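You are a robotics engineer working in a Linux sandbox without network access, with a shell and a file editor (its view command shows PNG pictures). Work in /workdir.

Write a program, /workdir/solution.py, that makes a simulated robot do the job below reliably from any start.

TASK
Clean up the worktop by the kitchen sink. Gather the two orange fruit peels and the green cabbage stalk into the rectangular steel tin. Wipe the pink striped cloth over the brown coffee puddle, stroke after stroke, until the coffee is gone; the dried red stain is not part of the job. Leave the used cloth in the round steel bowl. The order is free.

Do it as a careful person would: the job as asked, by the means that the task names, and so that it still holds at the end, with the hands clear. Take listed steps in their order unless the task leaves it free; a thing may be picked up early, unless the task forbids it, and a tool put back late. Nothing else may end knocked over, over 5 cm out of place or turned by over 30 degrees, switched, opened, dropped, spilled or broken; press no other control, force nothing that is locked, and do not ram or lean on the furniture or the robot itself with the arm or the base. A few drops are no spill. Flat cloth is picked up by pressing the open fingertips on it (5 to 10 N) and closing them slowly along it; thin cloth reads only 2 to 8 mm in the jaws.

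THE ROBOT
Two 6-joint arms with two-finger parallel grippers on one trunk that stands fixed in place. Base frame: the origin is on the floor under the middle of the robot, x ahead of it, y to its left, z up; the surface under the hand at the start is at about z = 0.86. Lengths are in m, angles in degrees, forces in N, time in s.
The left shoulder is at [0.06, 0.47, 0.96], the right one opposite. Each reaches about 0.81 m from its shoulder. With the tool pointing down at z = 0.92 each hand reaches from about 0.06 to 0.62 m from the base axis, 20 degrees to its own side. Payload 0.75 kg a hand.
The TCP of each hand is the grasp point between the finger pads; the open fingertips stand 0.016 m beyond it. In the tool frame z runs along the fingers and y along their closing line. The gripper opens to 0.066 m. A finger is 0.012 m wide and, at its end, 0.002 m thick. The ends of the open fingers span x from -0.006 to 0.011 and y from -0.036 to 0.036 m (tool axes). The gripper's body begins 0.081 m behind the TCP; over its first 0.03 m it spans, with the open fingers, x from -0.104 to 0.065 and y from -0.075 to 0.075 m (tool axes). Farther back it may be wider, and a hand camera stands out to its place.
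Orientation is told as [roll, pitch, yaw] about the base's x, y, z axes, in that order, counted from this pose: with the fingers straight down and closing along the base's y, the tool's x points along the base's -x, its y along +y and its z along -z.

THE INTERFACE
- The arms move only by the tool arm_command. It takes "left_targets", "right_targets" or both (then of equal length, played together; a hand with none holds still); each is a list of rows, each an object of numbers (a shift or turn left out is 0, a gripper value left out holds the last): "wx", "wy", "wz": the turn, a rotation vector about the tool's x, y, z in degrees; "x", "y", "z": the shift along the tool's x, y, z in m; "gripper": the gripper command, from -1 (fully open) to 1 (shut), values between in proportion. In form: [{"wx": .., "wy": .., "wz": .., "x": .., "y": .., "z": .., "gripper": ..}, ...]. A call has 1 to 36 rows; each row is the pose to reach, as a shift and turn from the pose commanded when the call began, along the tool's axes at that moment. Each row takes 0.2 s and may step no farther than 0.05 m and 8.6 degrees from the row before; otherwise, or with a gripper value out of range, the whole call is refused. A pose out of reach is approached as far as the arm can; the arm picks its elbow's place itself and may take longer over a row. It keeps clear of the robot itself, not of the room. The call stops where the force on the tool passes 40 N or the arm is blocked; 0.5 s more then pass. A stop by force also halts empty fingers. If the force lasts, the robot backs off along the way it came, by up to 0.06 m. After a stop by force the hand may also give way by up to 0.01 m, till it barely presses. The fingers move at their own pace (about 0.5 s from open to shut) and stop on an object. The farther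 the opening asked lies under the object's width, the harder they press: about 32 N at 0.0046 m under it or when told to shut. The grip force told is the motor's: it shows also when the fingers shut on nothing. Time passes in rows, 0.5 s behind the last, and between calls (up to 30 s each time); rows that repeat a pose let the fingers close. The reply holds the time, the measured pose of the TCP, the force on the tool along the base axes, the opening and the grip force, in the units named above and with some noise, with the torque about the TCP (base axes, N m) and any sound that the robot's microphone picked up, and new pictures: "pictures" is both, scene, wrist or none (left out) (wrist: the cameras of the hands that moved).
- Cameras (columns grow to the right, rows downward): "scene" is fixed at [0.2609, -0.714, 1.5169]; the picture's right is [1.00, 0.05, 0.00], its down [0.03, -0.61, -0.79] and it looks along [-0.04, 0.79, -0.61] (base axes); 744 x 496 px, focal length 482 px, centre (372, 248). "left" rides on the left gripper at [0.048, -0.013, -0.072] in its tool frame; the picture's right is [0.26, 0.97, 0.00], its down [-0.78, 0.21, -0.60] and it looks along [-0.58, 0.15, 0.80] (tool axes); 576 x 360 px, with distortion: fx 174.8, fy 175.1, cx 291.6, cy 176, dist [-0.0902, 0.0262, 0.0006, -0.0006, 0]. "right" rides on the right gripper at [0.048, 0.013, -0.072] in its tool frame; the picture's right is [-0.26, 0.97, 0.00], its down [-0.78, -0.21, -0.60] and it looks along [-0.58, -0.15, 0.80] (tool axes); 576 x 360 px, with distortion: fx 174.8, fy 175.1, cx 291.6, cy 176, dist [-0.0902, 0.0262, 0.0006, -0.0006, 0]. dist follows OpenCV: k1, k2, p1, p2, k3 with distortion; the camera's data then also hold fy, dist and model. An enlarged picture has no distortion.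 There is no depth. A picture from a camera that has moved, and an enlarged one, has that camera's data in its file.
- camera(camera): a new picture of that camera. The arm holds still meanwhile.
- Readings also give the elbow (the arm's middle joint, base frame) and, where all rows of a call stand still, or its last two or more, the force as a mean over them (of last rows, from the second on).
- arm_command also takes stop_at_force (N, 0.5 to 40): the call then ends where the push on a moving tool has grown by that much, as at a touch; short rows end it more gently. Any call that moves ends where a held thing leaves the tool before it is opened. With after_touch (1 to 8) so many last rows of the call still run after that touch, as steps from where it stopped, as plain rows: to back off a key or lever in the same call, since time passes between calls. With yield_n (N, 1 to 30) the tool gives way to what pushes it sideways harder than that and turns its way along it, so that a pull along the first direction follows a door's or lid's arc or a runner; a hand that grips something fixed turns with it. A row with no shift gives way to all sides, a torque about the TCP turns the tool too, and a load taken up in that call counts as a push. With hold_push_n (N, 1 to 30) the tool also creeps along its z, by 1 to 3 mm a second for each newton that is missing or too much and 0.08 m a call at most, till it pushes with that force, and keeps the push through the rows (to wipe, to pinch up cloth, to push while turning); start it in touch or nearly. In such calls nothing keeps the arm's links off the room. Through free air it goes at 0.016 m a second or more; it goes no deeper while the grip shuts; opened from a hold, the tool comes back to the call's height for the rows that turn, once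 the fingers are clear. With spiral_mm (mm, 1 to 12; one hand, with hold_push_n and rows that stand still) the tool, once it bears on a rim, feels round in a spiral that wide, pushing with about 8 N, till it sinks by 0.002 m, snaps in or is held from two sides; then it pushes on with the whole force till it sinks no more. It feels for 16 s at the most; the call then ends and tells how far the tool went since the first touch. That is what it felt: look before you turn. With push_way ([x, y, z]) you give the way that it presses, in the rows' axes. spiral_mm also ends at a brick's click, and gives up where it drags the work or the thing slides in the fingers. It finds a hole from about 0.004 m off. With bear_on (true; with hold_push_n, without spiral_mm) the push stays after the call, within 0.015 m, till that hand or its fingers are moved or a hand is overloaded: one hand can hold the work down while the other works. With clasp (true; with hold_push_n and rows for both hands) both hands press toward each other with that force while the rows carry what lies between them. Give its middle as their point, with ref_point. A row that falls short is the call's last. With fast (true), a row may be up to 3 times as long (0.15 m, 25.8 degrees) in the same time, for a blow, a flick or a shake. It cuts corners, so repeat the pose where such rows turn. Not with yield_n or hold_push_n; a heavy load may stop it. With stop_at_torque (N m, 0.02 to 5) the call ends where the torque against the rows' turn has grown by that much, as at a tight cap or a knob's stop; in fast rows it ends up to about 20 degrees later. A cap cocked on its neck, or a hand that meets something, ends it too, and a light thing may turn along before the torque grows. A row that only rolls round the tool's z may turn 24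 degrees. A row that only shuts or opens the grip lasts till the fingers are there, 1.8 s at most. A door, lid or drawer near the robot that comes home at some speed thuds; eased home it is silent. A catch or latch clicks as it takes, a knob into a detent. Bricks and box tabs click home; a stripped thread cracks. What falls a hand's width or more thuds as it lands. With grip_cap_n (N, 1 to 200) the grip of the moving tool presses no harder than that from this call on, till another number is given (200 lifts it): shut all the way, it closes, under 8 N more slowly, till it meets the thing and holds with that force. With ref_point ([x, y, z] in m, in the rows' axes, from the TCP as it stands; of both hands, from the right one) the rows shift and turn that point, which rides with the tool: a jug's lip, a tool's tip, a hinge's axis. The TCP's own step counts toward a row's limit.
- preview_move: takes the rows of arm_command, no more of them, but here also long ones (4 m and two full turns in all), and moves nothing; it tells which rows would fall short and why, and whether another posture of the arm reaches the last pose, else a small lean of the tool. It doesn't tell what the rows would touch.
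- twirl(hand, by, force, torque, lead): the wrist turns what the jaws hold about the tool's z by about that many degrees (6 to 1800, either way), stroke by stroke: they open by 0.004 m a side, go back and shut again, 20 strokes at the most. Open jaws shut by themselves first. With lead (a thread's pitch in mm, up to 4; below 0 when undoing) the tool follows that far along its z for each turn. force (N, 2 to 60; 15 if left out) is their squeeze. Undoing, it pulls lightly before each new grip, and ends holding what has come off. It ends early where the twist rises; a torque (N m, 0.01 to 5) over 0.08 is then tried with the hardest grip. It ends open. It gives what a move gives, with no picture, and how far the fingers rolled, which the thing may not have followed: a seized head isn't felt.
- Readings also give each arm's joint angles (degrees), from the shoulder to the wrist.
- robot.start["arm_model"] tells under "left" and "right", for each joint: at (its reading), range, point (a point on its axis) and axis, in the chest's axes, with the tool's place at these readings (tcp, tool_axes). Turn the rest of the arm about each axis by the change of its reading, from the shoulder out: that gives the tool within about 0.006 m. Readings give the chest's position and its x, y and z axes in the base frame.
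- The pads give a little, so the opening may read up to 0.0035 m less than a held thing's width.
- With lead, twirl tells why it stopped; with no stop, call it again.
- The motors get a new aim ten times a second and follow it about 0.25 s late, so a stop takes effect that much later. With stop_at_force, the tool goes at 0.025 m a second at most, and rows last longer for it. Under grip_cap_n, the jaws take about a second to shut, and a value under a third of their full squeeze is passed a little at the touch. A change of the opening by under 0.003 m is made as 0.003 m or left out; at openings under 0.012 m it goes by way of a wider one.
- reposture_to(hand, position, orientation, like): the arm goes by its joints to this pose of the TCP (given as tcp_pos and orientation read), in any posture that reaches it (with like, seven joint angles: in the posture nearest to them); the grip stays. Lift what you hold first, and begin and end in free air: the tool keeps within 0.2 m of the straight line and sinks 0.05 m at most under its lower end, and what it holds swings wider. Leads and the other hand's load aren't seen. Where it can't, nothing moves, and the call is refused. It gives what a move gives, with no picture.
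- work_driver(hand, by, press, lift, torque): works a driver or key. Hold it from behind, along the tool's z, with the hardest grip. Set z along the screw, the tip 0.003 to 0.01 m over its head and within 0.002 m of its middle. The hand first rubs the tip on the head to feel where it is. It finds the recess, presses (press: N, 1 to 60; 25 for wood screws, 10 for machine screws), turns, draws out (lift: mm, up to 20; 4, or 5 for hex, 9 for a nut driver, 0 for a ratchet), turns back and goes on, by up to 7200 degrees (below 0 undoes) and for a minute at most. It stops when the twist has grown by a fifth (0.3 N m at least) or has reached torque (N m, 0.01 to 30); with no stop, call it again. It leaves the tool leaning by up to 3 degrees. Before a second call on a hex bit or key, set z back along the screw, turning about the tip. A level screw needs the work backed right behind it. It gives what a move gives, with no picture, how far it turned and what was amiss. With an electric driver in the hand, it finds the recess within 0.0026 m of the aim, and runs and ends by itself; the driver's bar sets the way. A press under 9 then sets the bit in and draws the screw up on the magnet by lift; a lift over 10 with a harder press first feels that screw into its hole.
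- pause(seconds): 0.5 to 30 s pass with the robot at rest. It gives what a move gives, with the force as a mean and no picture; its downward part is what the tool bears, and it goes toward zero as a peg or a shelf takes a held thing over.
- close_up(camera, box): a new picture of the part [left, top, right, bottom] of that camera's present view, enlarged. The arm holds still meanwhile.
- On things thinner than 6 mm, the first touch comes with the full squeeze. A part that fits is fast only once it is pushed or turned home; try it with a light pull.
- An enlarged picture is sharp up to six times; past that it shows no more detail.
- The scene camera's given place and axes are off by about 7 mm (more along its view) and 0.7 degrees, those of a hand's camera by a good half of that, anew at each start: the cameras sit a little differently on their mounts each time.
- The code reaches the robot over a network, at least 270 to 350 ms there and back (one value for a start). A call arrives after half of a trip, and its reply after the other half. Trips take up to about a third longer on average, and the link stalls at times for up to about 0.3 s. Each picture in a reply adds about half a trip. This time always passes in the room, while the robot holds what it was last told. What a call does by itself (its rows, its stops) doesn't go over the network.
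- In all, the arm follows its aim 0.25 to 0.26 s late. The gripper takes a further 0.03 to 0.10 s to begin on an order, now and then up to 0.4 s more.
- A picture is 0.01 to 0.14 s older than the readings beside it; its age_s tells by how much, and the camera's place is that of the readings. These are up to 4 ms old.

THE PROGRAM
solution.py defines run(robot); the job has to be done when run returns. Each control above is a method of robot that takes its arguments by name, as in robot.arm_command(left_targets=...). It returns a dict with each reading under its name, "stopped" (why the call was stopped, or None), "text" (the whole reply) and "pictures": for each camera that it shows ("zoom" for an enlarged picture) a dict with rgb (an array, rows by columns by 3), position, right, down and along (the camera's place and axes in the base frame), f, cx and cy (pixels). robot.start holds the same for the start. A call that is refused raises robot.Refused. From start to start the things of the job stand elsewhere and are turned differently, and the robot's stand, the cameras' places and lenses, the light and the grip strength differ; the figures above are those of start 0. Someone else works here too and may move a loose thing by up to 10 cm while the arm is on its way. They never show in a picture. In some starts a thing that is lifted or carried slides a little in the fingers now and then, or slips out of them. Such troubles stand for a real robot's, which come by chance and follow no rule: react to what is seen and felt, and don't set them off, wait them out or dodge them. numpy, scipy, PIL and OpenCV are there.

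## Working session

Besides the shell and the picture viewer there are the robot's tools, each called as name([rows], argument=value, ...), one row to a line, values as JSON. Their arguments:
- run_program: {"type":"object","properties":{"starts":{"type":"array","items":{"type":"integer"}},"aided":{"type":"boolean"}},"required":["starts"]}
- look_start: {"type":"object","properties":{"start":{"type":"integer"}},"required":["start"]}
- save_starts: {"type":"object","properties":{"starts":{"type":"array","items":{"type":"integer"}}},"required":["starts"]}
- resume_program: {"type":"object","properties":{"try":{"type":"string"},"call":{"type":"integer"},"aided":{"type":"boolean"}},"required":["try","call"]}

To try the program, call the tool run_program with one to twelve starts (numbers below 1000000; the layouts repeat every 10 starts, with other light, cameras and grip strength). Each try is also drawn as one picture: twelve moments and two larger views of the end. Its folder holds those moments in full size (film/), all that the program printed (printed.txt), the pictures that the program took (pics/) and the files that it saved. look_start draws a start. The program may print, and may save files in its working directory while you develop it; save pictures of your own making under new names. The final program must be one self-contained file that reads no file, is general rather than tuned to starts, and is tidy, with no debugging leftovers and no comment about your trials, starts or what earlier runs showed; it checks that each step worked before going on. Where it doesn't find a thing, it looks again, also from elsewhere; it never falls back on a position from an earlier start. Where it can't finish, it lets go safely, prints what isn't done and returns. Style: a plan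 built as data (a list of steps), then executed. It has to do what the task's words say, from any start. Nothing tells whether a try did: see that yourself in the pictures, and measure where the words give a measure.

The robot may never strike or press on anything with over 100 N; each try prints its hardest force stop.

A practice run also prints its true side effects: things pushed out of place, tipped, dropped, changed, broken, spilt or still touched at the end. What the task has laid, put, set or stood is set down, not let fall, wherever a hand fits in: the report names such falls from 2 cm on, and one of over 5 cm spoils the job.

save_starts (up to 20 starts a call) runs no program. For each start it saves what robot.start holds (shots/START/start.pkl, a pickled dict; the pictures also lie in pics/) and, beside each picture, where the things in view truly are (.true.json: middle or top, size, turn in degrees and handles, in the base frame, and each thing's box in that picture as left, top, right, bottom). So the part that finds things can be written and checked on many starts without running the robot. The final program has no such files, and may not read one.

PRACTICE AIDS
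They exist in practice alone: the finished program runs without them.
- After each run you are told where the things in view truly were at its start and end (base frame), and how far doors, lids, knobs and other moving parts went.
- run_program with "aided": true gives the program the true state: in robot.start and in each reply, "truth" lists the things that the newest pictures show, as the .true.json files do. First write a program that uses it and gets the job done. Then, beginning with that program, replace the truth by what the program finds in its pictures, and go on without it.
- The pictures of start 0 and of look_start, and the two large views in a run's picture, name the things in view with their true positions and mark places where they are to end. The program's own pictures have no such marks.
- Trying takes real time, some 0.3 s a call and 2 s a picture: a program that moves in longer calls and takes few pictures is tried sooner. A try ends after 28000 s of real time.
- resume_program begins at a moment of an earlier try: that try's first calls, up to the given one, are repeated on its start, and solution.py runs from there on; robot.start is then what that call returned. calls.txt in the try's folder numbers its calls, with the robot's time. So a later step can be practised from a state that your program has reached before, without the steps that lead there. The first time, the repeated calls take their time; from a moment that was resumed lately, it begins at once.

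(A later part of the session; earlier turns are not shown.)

```bash
cd /workdir && sed -n 1,520p solution.py
```

```text
"""Cleans the worktop: scraps into the tin, coffee wiped up, cloth into the bowl.

The left hand gathers the scraps and the right hand works the cloth. Each hand finds its
things with its own camera, just before it acts, and checks what came of each act.
"""
from copy import copy
from dataclasses import dataclass, replace
from functools import lru_cache
from itertools import product
from typing import Callable

import cv2
import numpy as np
from scipy.ndimage import map_coordinates
from scipy.optimize import minimize
from scipy.spatial.transform import Rotation

# Sizes of the things and of the hand, in metres.
TOP = 0.86                                   # nominal height of the worktop
SCRAP = np.array([0.058, 0.031, 0.014])      # length, width, height
TIN = np.array([0.160, 0.075, 0.060])
BOWL_RADIUS, BOWL_HEIGHT = 0.078, 0.041
TIP = 0.016                                  # from the TCP to the fingertips
OPEN = 0.066
CARRY = TOP + 0.125                          # the TCP's height on its way, well above the rims

UP = np.array([0.0, 0.0, 1.0])
FINGERS_DOWN = np.diag([-1.0, 1.0, -1.0])


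# ---------------------------------------------------------------- geometry

def turn(axes, angles):
    return Rotation.from_euler(axes, angles, degrees=True).as_matrix()


@lru_cache(maxsize=4096)
def hand_turn(yaw, lean, roll):
    """Tool axes for a yaw, a lean about the closing line and a roll across it (degrees)."""
    return turn('ZYX', [yaw, lean, roll]) @ FINGERS_DOWN


def heading(angle):
    return np.array([np.cos(np.radians(angle)), np.sin(np.radians(angle))])


def wrap(angle, period=360.0):
    return (angle + period / 2) % period - period / 2


def at(xy, z):
    return np.array([xy[0], xy[1], z])


def norm(v):
    return float(np.linalg.norm(v))


class Chain:
    """The arm's joints, from the model that the robot gives at the start."""

    def __init__(self, model, chest, chest_axes):
        self.used = [k for k, axis in enumerate(model['axis']) if norm(axis) > 0.5]
        chest_axes = np.array(chest_axes).T
        self.rest = np.radians(model['at'])[self.used]
        self.range = np.radians(model['range'])[self.used]
        self.axes = np.array(model['axis'])[self.used] @ chest_axes.T
        self.points = np.array(model['point'])[self.used] @ chest_axes.T + chest
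        self.tcp = chest_axes @ model['tcp'] + chest
        self.tool = chest_axes @ np.array(model['tool_axes']).T

    def forward(self, joints):
        """The TCP, the tool's axes and the Jacobian at these joint angles (radians)."""
        steps = Rotation.from_rotvec(self.axes * (joints - self.rest)[:, None]).as_matrix()
        turned, shift, axes, points = np.eye(3), np.zeros(3), [], []
        for step, axis, point in zip(steps, self.axes, self.points):
            axes.append(turned @ axis)
            points.append(turned @ point + shift)
            turned = turned @ step
            shift = points[-1] - turned @ point
        tcp = turned @ self.tcp + shift
        return tcp, turned @ self.tool, np.vstack([np.cross(axes, tcp - np.array(points)).T, np.array(axes).T])

    def solve(self, position, tool, joints):
        """Joint angles for a pose, found from the given ones on; None if it is out of reach."""
        for _ in range(25):
            tcp, axes, jacobian = self.forward(joints)
            miss = np.r_[position - tcp, Rotation.from_matrix(tool @ axes.T).as_rotvec()]
            if norm(miss) < 1e-4:
                return joints
            step = jacobian.T @ np.linalg.solve(jacobian @ jacobian.T + 1e-5 * np.eye(6), miss)
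            joints = joints + step * min(1.0, 0.4 / np.abs(step).max())
        return None


# ---------------------------------------------------------------- pictures

@dataclass
class Map:
    """A picture laid onto a level plane: rows run along x, columns along y."""
    rgb: np.ndarray
    seen: np.ndarray
    corner: np.ndarray
    step: float

    def to_xy(self, cells):
        return self.corner + np.asarray(cells) * self.step

    def to_cells(self, xy):
        return (np.asarray(xy) - self.corner) / self.step

    def grid(self):
        return self.to_xy(np.moveaxis(np.indices(self.seen.shape), 0, -1))


class View:
    """A hand camera's picture, with the fingers masked."""

    def __init__(self, picture, tcp, tool, gap):
        self.picture, self.rgb = picture, picture['rgb']
        self.tcp, self.tool = tcp, tool
        self.eye = np.array(picture['position'])
        self.axes = np.array([picture[k] for k in ('right', 'down', 'along')]).T
        self.white = np.array([160.0, 160.0, 160.0])
        self.clear = self.past_fingers(gap, margin=0.005)

    def as_from(self, tcp, tool):
        """The same picture, taken to have been made with the hand there."""
        other, swing = copy(self), tool @ self.tool.T
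        other.tcp, other.tool = tcp, tool
        other.axes, other.eye = swing @ self.axes, tcp + swing @ (self.eye - self.tcp)
        return other

    def project(self, points):
        """Pixels of points in the base frame; those behind the lens land far outside."""
        c = (np.asarray(points) - self.eye) @ self.axes
        depth = np.maximum(c[..., 2], 1e-3)
        x, y = np.clip(c[..., 0] / depth, -4, 4), np.clip(c[..., 1] / depth, -4, 4)
        k1, k2, p1, p2, k3 = self.picture.get('dist', np.zeros(5))
        r = x * x + y * y
        radial = 1 + r * (k1 + r * (k2 + r * k3))
        u = x * radial + 2 * p1 * x * y + p2 * (r + 2 * x * x)
        v = y * radial + p1 * (r + 2 * y * y) + 2 * p2 * x * y
        p = self.picture
        return np.stack([p['f'] * u + p['cx'], p.get('fy', p['f']) * v + p['cy']], -1)

    def past_fingers(self, gap, margin):
        """The pixels that the fingers leave free: all but the dark ones near their outline."""
        near = np.zeros(self.rgb.shape[:2], np.uint8)
        for side in (-1, 1):
            outline = finger_points(gap, side, margin)
            pixels = self.project(self.tcp + outline @ self.tool.T).clip(-3000, 3000)
            cv2.fillConvexPoly(near, cv2.convexHull(pixels.astype(np.int32)), 1)
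        dark = cv2.blur(self.rgb.max(2), (3, 3)) < 75
        fingers = cv2.morphologyEx((dark & (near > 0)).astype(np.uint8), cv2.MORPH_CLOSE, np.ones((9, 9)))
        return cv2.dilate(fingers, np.ones((5, 5))) == 0

    def sample(self, points):
        """The colours at a grid of points in the base frame, and which of them are in sight."""
        pixels = self.project(points).clip(-9, 3000).astype(np.float32)
        rgb = cv2.remap(self.rgb.astype(np.float32), pixels, None, cv2.INTER_LINEAR,
                        borderMode=cv2.BORDER_REPLICATE)
        seen = cv2.remap(self.clear.astype(np.uint8), pixels, None, cv2.INTER_NEAREST) > 0
        return (rgb + 1) / self.white, seen

    def map(self, z, low, high, step=0.001):
        low = np.asarray(low, float)
        shape = np.ceil((np.asarray(high) - low) / step).astype(int)
        xy = low + np.moveaxis(np.indices(shape), 0, -1) * step
        return Map(*self.sample(np.dstack([xy, np.full(shape, z)])), low, step)

    def balance(self, z, low, high):
        """Takes the bare worktop within these bounds as white."""
        top = self.map(z, low, high, 0.004)
        rgb = top.rgb[top.seen] * self.white
        rgb = rgb[(rgb.min(1) > 0.7 * rgb.max(1)) & (rgb.min(1) > 50)]
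        if len(rgb) > 50:
            rgb = rgb[rgb.sum(1) >= np.percentile(rgb.sum(1), 30)]
            self.white = np.median(rgb / rgb.mean(1, keepdims=True), 0) * np.median(rgb)


def finger_points(gap, side, margin=0.0):
    """Points along the edges of one finger, in the tool frame."""
    points = []
    for rise in np.linspace(-margin, 0.088, 12):
        part = np.clip(rise / 0.063, 0, 1)
        across = (-0.006 - 0.024 * part - margin, 0.010 + 0.017 * part + margin)
        outward = (0.006 * part - margin, 0.003 + 0.025 * part + margin)
        points += [(x, side * (gap / 2 + y), TIP - rise) for x in across for y in outward]
    return np.array(points)


TIP_STEP = 0.0004
TIP_GRID = np.moveaxis(np.mgrid[-0.02:0.03:TIP_STEP, -0.06:0.06:TIP_STEP, TIP:1][..., 0], 0, -1)


def fingertip_map(view):
    """The picture's brightness, laid onto the plane of the fingertips."""
    return view.sample(view.tcp + TIP_GRID @ view.tool.T)[0].max(2)


def camera_shift(view, brightness):
    """How far the camera sits off its given place, in the tool frame, judged by the corners
    of the open fingertips in a fingertip map. None if they don't stand out."""
    reach = 22
    x, y = np.mgrid[-reach:reach + 1, -reach:reach + 1]
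    inward = np.minimum(-y, (0.42 * y - x) / 1.08)
    wedge = (np.tanh(inward) * (np.abs(inward) < 7)).astype(np.float32)
    wedge /= np.where(wedge > 0, wedge[wedge > 0].sum(), -wedge[wedge < 0].sum())
    dark = np.clip((0.7 - brightness) / 0.3, 0, 1).astype(np.float32)
    corners = []
    for side in (-1, 1):
        match = cv2.filter2D(dark, -1, wedge[:, ::-side]) * (TIP_GRID[..., 1] * side > 0.018)
        corners.append(TIP_GRID[np.unravel_index(match.argmax(), match.shape)])
        if match.max() < 0.6:
            return None
    across, eye = corners[1] - corners[0], view.tool.T @ (view.eye - view.tcp)
    shift = (0.008, 0, TIP) - (np.mean(corners, 0) - eye) * OPEN / across[1] - eye
    return shift if abs(across[0]) < 0.0025 and norm(shift) < 0.03 else None


def straight_edges(view):
    """The straight edges in a picture: the normals of their planes of sight, and their lengths."""
    p, scale = view.picture, 1.3
    height, width = view.rgb.shape[:2]
    lens = np.array([[p['f'], 0, p['cx']], [0, p.get('fy', p['f']), p['cy']], [0, 0, 1]])
    size = int(width * scale * 1.04), int(height * scale * 1.1)
    flat = np.array([[p['f'] * scale, 0, size[0] / 2], [0, p['f'] * scale, size[1] / 2], [0, 0, 1]])
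    lookup = cv2.initUndistortRectifyMap(lens, np.array(p['dist']), None, flat, size, cv2.CV_32FC1)
    grey = cv2.cvtColor(view.rgb, cv2.COLOR_RGB2GRAY)
    grey = cv2.GaussianBlur(cv2.remap(grey, *lookup, cv2.INTER_CUBIC, borderMode=cv2.BORDER_REPLICATE), (0, 0), 1.0)
    cloth = cv2.dilate(is_pink(cv2.blur(view.rgb, (3, 3)) / view.white).astype(np.uint8), np.ones((9, 9)))
    usable = cv2.remap((view.clear & (cloth == 0)).astype(np.uint8), *lookup, cv2.INTER_NEAREST)
    usable = cv2.erode(usable, np.ones((3, 3)), borderValue=0)
    found = cv2.createLineSegmentDetector(cv2.LSD_REFINE_STD, 1.0, 0.9).detect(
        (255 * (grey / 255.0) ** 0.7).astype(np.uint8))[0]
    ends = np.zeros((0, 2, 2)) if found is None else found.reshape(-1, 2, 2)
    length = np.linalg.norm(ends[:, 0] - ends[:, 1], axis=1)
    middle = np.clip(ends.mean(1), 0, np.array(size) - 1).astype(int)
    keep = (length > 18) & (usable[middle[:, 1], middle[:, 0]] > 0)
    rays = np.dstack([ends[keep], np.ones((keep.sum(), 2))]) @ np.linalg.inv(flat).T
    normals = np.cross(rays[:, 0], rays[:, 1])
    return normals / np.linalg.norm(normals, axis=1, keepdims=True) @ view.axes.T, length[keep]


def squaring_turn(view, spread=0.044):
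    """The small turn (about spread radians) that sets the kitchen's edges square and upright."""
    normals, length = straight_edges(view)
    prior = np.eye(3) / spread ** 2

    def votes(turns, width):
        miss = np.abs(Rotation.from_rotvec(turns).as_matrix() @ normals.T).min(1)
        return np.exp(-(miss / width) ** 2) @ np.minimum(length, 120) - 15 * np.sum(turns @ prior * turns, 1)

    def refine(guess):
        for slack in (2, 2, 2, 1, 1, 1, 1, 1):
            turned = normals @ Rotation.from_rotvec(guess).as_matrix().T
            axis = np.abs(turned).argmin(1)
            miss = turned[np.arange(len(turned)), axis]
            slope = np.cross(turned, np.eye(3)[axis])
            sigma = slack * (0.003 + 0.25 / length)
            weight = 1 / sigma ** 2 / (1 + (miss / (1.5 * sigma)) ** 2) ** 2
            guess = guess - np.linalg.solve((slope.T * weight) @ slope + prior,
                                            slope.T @ (weight * miss) + prior @ guess)
        return guess

    trials = np.array(list(product(np.linspace(-3, 3, 21), repeat=3))) * spread
    leading = trials[np.argsort(-votes(trials, max(0.008, 0.3 * spread)))[:40]]
    refined = np.array([refine(guess) for guess in leading])
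    return refined[np.argmax(votes(refined, 0.009))]


# ---------------------------------------------------------------- finding things
# Colours are told relative to the bare worktop, which counts as (1, 1, 1).

def is_pink(rgb):
    r, g, b = np.moveaxis(rgb, -1, 0)
    return (r > 1.2 * g) & (b > 0.93 * g) & (b > 0.42 * r) & (r > 0.3)


def is_mint(rgb):
    r, g, b = np.moveaxis(rgb, -1, 0)
    return (g > 1.1 * r) & (b > 0.86 * g) & (b < 1.01 * g) & (g > 0.4)


def is_peel(rgb):
    r, g, b = np.moveaxis(rgb, -1, 0)
    return (b < 0.86 * g) & (b < 0.78 * r) & (g < 0.96 * r) & (g > 0.5 * r) & (r > 0.5)


def is_stalk(rgb):
    r, g, b = np.moveaxis(rgb, -1, 0)
    return (b < 0.85 * g) & (g > 0.96 * r) & (g > 0.35)


def is_coffee(rgb):
    r, g, b = np.moveaxis(rgb, -1, 0)
    return (b < 0.8 * g) & (g < 0.84 * r) & (r > 0.25) & (r < 0.85)


def is_worktop(rgb):
    return (rgb.min(-1) > 0.8 * rgb.max(-1)) & (rgb.min(-1) > 0.4)


SCRAP_COLOURS = {'peel': is_peel, 'stalk': is_stalk}


@dataclass
class Thing:
    xy: np.ndarray
    yaw: float = 0.0        # of its long axis
    score: float = 1.0
    kind: str = ''

    def local(self, xy):
        return (np.asarray(xy)[..., :2] - self.xy) @ np.array([heading(self.yaw), heading(self.yaw + 90)]).T

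    def place(self, uv):
        return self.xy + np.asarray(uv) @ np.array([heading(self.yaw), heading(self.yaw + 90)])


def patches(mask, step, least, bridge=0.0):
    """The connected parts of a mask that cover at least so many square metres, largest first."""
    mask = cv2.morphologyEx(mask.astype(np.uint8), cv2.MORPH_OPEN, np.ones((3, 3)))
    if bridge:
        size = int(bridge / step) | 1
        mask = cv2.morphologyEx(mask, cv2.MORPH_CLOSE, cv2.getStructuringElement(cv2.MORPH_ELLIPSE, (size, size)))
    count, labels, stats, _ = cv2.connectedComponentsWithStats(mask)
    areas = stats[:, cv2.CC_STAT_AREA] * step ** 2
    return [labels == k for k in sorted(range(1, count), key=lambda k: -areas[k]) if areas[k] >= least]


def unshaded(plane):
    """A map's colours relative to the worktop close by, which evens out light and shade."""
    bare = (is_worktop(plane.rgb * 2) & plane.seen).astype(np.float32) + 1e-3
    level = np.clip(plane.rgb.mean(2), 0.3, 1.3).astype(np.float32)
    spread = 0.015 / plane.step
    light = cv2.GaussianBlur(level * bare, (0, 0), spread) / cv2.GaussianBlur(bare, (0, 0), spread)
    return plane.rgb / light[..., None]


def silhouette(view, plane, z, footprint, height):
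    """What an upright body on the worktop covers on a map at height z, from 0 to 1."""
    points = np.vstack([np.c_[footprint, np.full(len(footprint), h)] for h in (TOP, TOP + height)])
    reach = (view.eye[2] - z) / np.maximum(view.eye[2] - points[:, 2:], 0.01)
    cells = plane.to_cells(view.eye[:2] + (points[:, :2] - view.eye[:2]) * reach)
    cover = np.zeros(plane.seen.shape, np.uint8)
    cv2.fillConvexPoly(cover, cv2.convexHull((cells[:, ::-1] * 16).astype(np.int32)), 255, cv2.LINE_AA, 4)
    return cover / 255.0


def find_door(view):
    """The near right corner of the mint door, which stands out farthest of the appliances."""
    plane = view.map(TOP + 0.008, (0.25, -0.2), (0.7, 0.7), 0.002)
    mint = (is_mint(cv2.blur(plane.rgb, (3, 3))) & plane.seen).astype(np.float32)
    foot = (np.minimum(mint[3:-4], mint[7:]) * (1 - mint[:-7]) * plane.seen[:-7]).sum(1) * plane.step
    if foot.max() < 0.1:
        return None
    row = int(np.argmax(foot))
    x = plane.to_xy([row, 0])[0]
    y, z = np.meshgrid(plane.grid()[0, :, 1], TOP + np.arange(0.02, 0.26, 0.004))
    rgb, seen = view.sample(np.dstack([np.full_like(y, x), y, z]))
    share = (is_mint(rgb) & seen).sum(0) / np.maximum(seen.sum(0), 12)
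    edge = int(np.argmax(share > 0.4))
    if edge < 10 or seen[:, edge - 5].sum() < 12 or share[edge:edge + 15].mean() < 0.5:
        return None
    return np.array([x, y[0, edge]]) if mint[row + 6, :edge - 10].sum() < 10 else None


SCRAP_OUTLINE = np.array([(1, 0.15), (0.35, 1), (-0.35, 1), (-1, 0.15), (-1, -0.15), (-0.35, -1), (0.35, -1),
                          (1, -0.15)]) * SCRAP[:2] / 2 * 0.95


def fit_scrap(view, guess):
    """Fits a scrap's outline to the picture; what is neither scrap nor worktop may be hiding it."""
    z = TOP + SCRAP[2] / 2
    plane = view.map(z, guess.xy - 0.05, guess.xy + 0.05)
    rgb = unshaded(plane)
    own = SCRAP_COLOURS[guess.kind](rgb) & plane.seen
    other = is_worktop(rgb) & (rgb[..., 2] > 0.9 * rgb.max(2)) & plane.seen & ~own
    evidence = cv2.GaussianBlur(own - 1.0 * other, (0, 0), 1.0)

    def cover(x):
        outline = Thing(guess.xy + x[:2] * 0.001, guess.yaw + 2 * x[2]).place(SCRAP_OUTLINE)
        return silhouette(view, plane, z, outline, SCRAP[2])

    fits = [minimize(lambda x: 0.1 * x[:2] @ x[:2] - np.sum(cover(x) * evidence), np.zeros(3), method='Nelder-Mead',
                     options={'initial_simplex': np.vstack([np.zeros(3), 4 * np.eye(3)]) + [0, 0, swing],
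                              'xatol': 0.2, 'fatol': 1.0}) for swing in (-15, 0, 15)]
    x = min(fits, key=lambda fit: fit.fun).x
    score = np.average(evidence, weights=cover(x) + 1e-9)
    return Thing(guess.xy + x[:2] * 0.001, wrap(guess.yaw + 2 * x[2], 180), score, guess.kind)


def find_scraps(view, low, high, mirrors=()):
    """The scraps within these bounds. mirrors: footprints and heights of steel things to look past."""
    z = TOP + SCRAP[2] / 2
    plane = view.map(z, low, high)
    free = plane.seen.copy()
    for footprint, height in mirrors:
        free &= silhouette(view, plane, z, footprint, height) < 0.5
    rgb, found = cv2.blur(unshaded(plane), (3, 3)), []
    for kind, colour in SCRAP_COLOURS.items():
        for part in patches(colour(rgb) & free, plane.step, 3e-4):
            points = plane.to_xy(np.argwhere(part))
            if len(points) * plane.step ** 2 > 4.5e-3 or (kind == 'peel' and np.median(rgb[part][:, 0]) < 0.75):
                continue
            for _ in range(2):
                long_axis = np.linalg.eigh(np.cov(points.T))[1][:, 1]
                guess = Thing(points.mean(0), np.degrees(np.arctan2(long_axis[1], long_axis[0])), 0, kind)
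                scrap = fit_scrap(view, guess)
                if scrap.score > 0.3:
                    found.append(scrap)
                points = points[np.any(np.abs(scrap.local(points)) > SCRAP[:2] / 2 + 0.006, 1)]
                if len(points) * plane.step ** 2 < 6e-4:
                    break
    return found


def shows_in_tin(view, point, kind):
    """Whether a scrap of this kind shows at a point down in the shade of the tin."""
    plane = view.map(point[2], point[:2] - 0.03, point[:2] + 0.03)
    return bool(patches(SCRAP_COLOURS[kind](1.4 * cv2.blur(plane.rgb, (3, 3))) & plane.seen, plane.step, 2e-4))


def tin_outline():
    """Points on the tin's rim, their normals and the side that each belongs to."""
    long, short = TIN[0] / 2 - 0.0015, TIN[1] / 2 - 0.0015
    rows = [(u, s * short, 0, 1, s > 0) for s in (-1, 1) for u in np.linspace(-1, 1, 24) * (long - 0.012)]
    rows += [(s * long, v, 1, 0, 2 + (s > 0)) for s in (-1, 1) for v in np.linspace(-1, 1, 10) * (short - 0.012)]
    return np.array(rows)


def bowl_outline():
    angles = np.arange(0, 360, 6)
    return np.c_[heading(angles).T * (BOWL_RADIUS - 0.002), heading(angles).T, angles // 90]


def edge_field(view, z, low, high, step, blur):
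    """A map and, for each of its cells, how strongly an edge runs there and which way."""
    plane = view.map(z, low, high, step)
    grey = cv2.GaussianBlur(np.sqrt(plane.rgb.mean(2)), (0, 0), 0.8)
    gx, gy = np.gradient(grey, step)
    tensor = np.dstack([gx * gx, gx * gy, gy * gy]) / (gx * gx + gy * gy + (0.03 / step) ** 2)[..., None]
    soft = is_pink(plane.rgb) | is_peel(plane.rgb) | is_stalk(plane.rgb)
    blind = cv2.dilate((soft | ~plane.seen).astype(np.uint8), np.ones((5, 5))) > 0
    tensor[blind] = (0.3, 0, 0.3)
    return plane, cv2.GaussianBlur(tensor, (0, 0), blur / step)


def edge_weights(normals):
    """Weights on an edge field that reward edges across these normals and fine those along them."""
    x, y = normals.T
    return np.stack([x * x - 0.5 * y * y, 3 * x * y, y * y - 0.5 * x * x], -1)


def search_rim(view, outline, z, low, high, yaws):
    """The best place for a rim with its middle within these bounds."""
    step, pad = 0.002, 46
    plane, edges = edge_field(view, z, np.asarray(low) - pad * step, np.asarray(high) + pad * step, step, 0.002)
    rows, columns = np.array(plane.seen.shape) - 2 * pad
    best = Thing(np.asarray(low), score=-1)
    for yaw in yaws:
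        frame, sides = Thing(np.zeros(2), yaw), np.zeros((4, rows, columns))
        offsets = np.round(frame.place(outline[::2, :2]) / step).astype(int) + pad
        weights = edge_weights(frame.place(outline[::2, 2:4]))
        for (i, j), weight, side in zip(offsets, weights, outline[::2, 4].astype(int)):
            sides[side] += edges[i:i + rows, j:j + columns] @ weight / np.sum(outline[::2, 4] == side)
        score = np.sqrt(sides.clip(0)).mean(0) ** 2
        if score.max() > best.score:
            best = Thing(plane.to_xy(np.add(np.unravel_index(score.argmax(), score.shape), pad)), yaw, score.max())
    return best


def fit_rim(view, outline, z, guess, trust=0.0):
    """Refines a rim's place, allowing for its height being some millimetres off.
    trust: how much it keeps to the guess."""
    plane, edges = edge_field(view, z, guess.xy - 0.11, guess.xy + 0.11, 0.001, 0.0012)

    def thing(x):
        return Thing(guess.xy + x[:2] * 0.001, guess.yaw + x[2])

    def score(x):
        rim, scale = thing(x), 1 + x[3] * 0.002 / (view.eye[2] - z)
        cells = plane.to_cells(view.eye[:2] + (rim.place(outline[:, :2]) - view.eye[:2]) * scale).T
        sampled = np.stack([map_coordinates(edges[..., k], cells, order=1) for k in range(3)], -1)
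        along = np.sum(sampled * edge_weights(rim.place(outline[:, 2:4]) - rim.xy), 1)
        return np.mean([np.sqrt(max(along[outline[:, 4] == side].mean(), 0)) for side in range(4)]) ** 2

    starts = [np.array([i, j, 0.0, 0.0]) for i, j in product((-6, 0, 6), repeat=2)]
    springs = np.array([trust, trust, 6 * trust, 0.002])
    fits = [minimize(lambda x: springs @ x ** 2 - score(x), start, method='Nelder-Mead',
                     options={'initial_simplex': start + np.vstack([np.zeros(4), 2 * np.eye(4)]),
                              'xatol': 0.1, 'fatol': 1e-3}) for start in starts]
    x = min(fits, key=lambda fit: fit.fun).x
    rim = thing(x)
    rim.score = score(x)
    return rim


def find_tin(view, low, high):
    z = TOP + TIN[2]
    return fit_rim(view, tin_outline(), z, search_rim(view, tin_outline(), z, low, high, range(0, 180, 3)))


def find_bowl(view, low, high, known):
    """A known bowl is taken to stand where it stood, unless its rim fits clearly better elsewhere."""
    z = TOP + BOWL_HEIGHT
    bowl = fit_rim(view, bowl_outline(), z, search_rim(view, bowl_outline(), z, low, high, [0]))
    stayed = fit_rim(view, bowl_outline(), z, known, trust=0.0005) if known else bowl
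    return stayed if stayed.score > bowl.score - 0.1 else bowl


PATCH_STEP = 0.002


def find_patch(view, colour, low, high, least, bridge=0.0):
    """The points of the largest patch of a colour on the worktop, and how much of its border is out of sight."""
    plane = view.map(TOP, low, high, PATCH_STEP)
    parts = patches(colour(plane.rgb) & plane.seen, plane.step, least, bridge)
```

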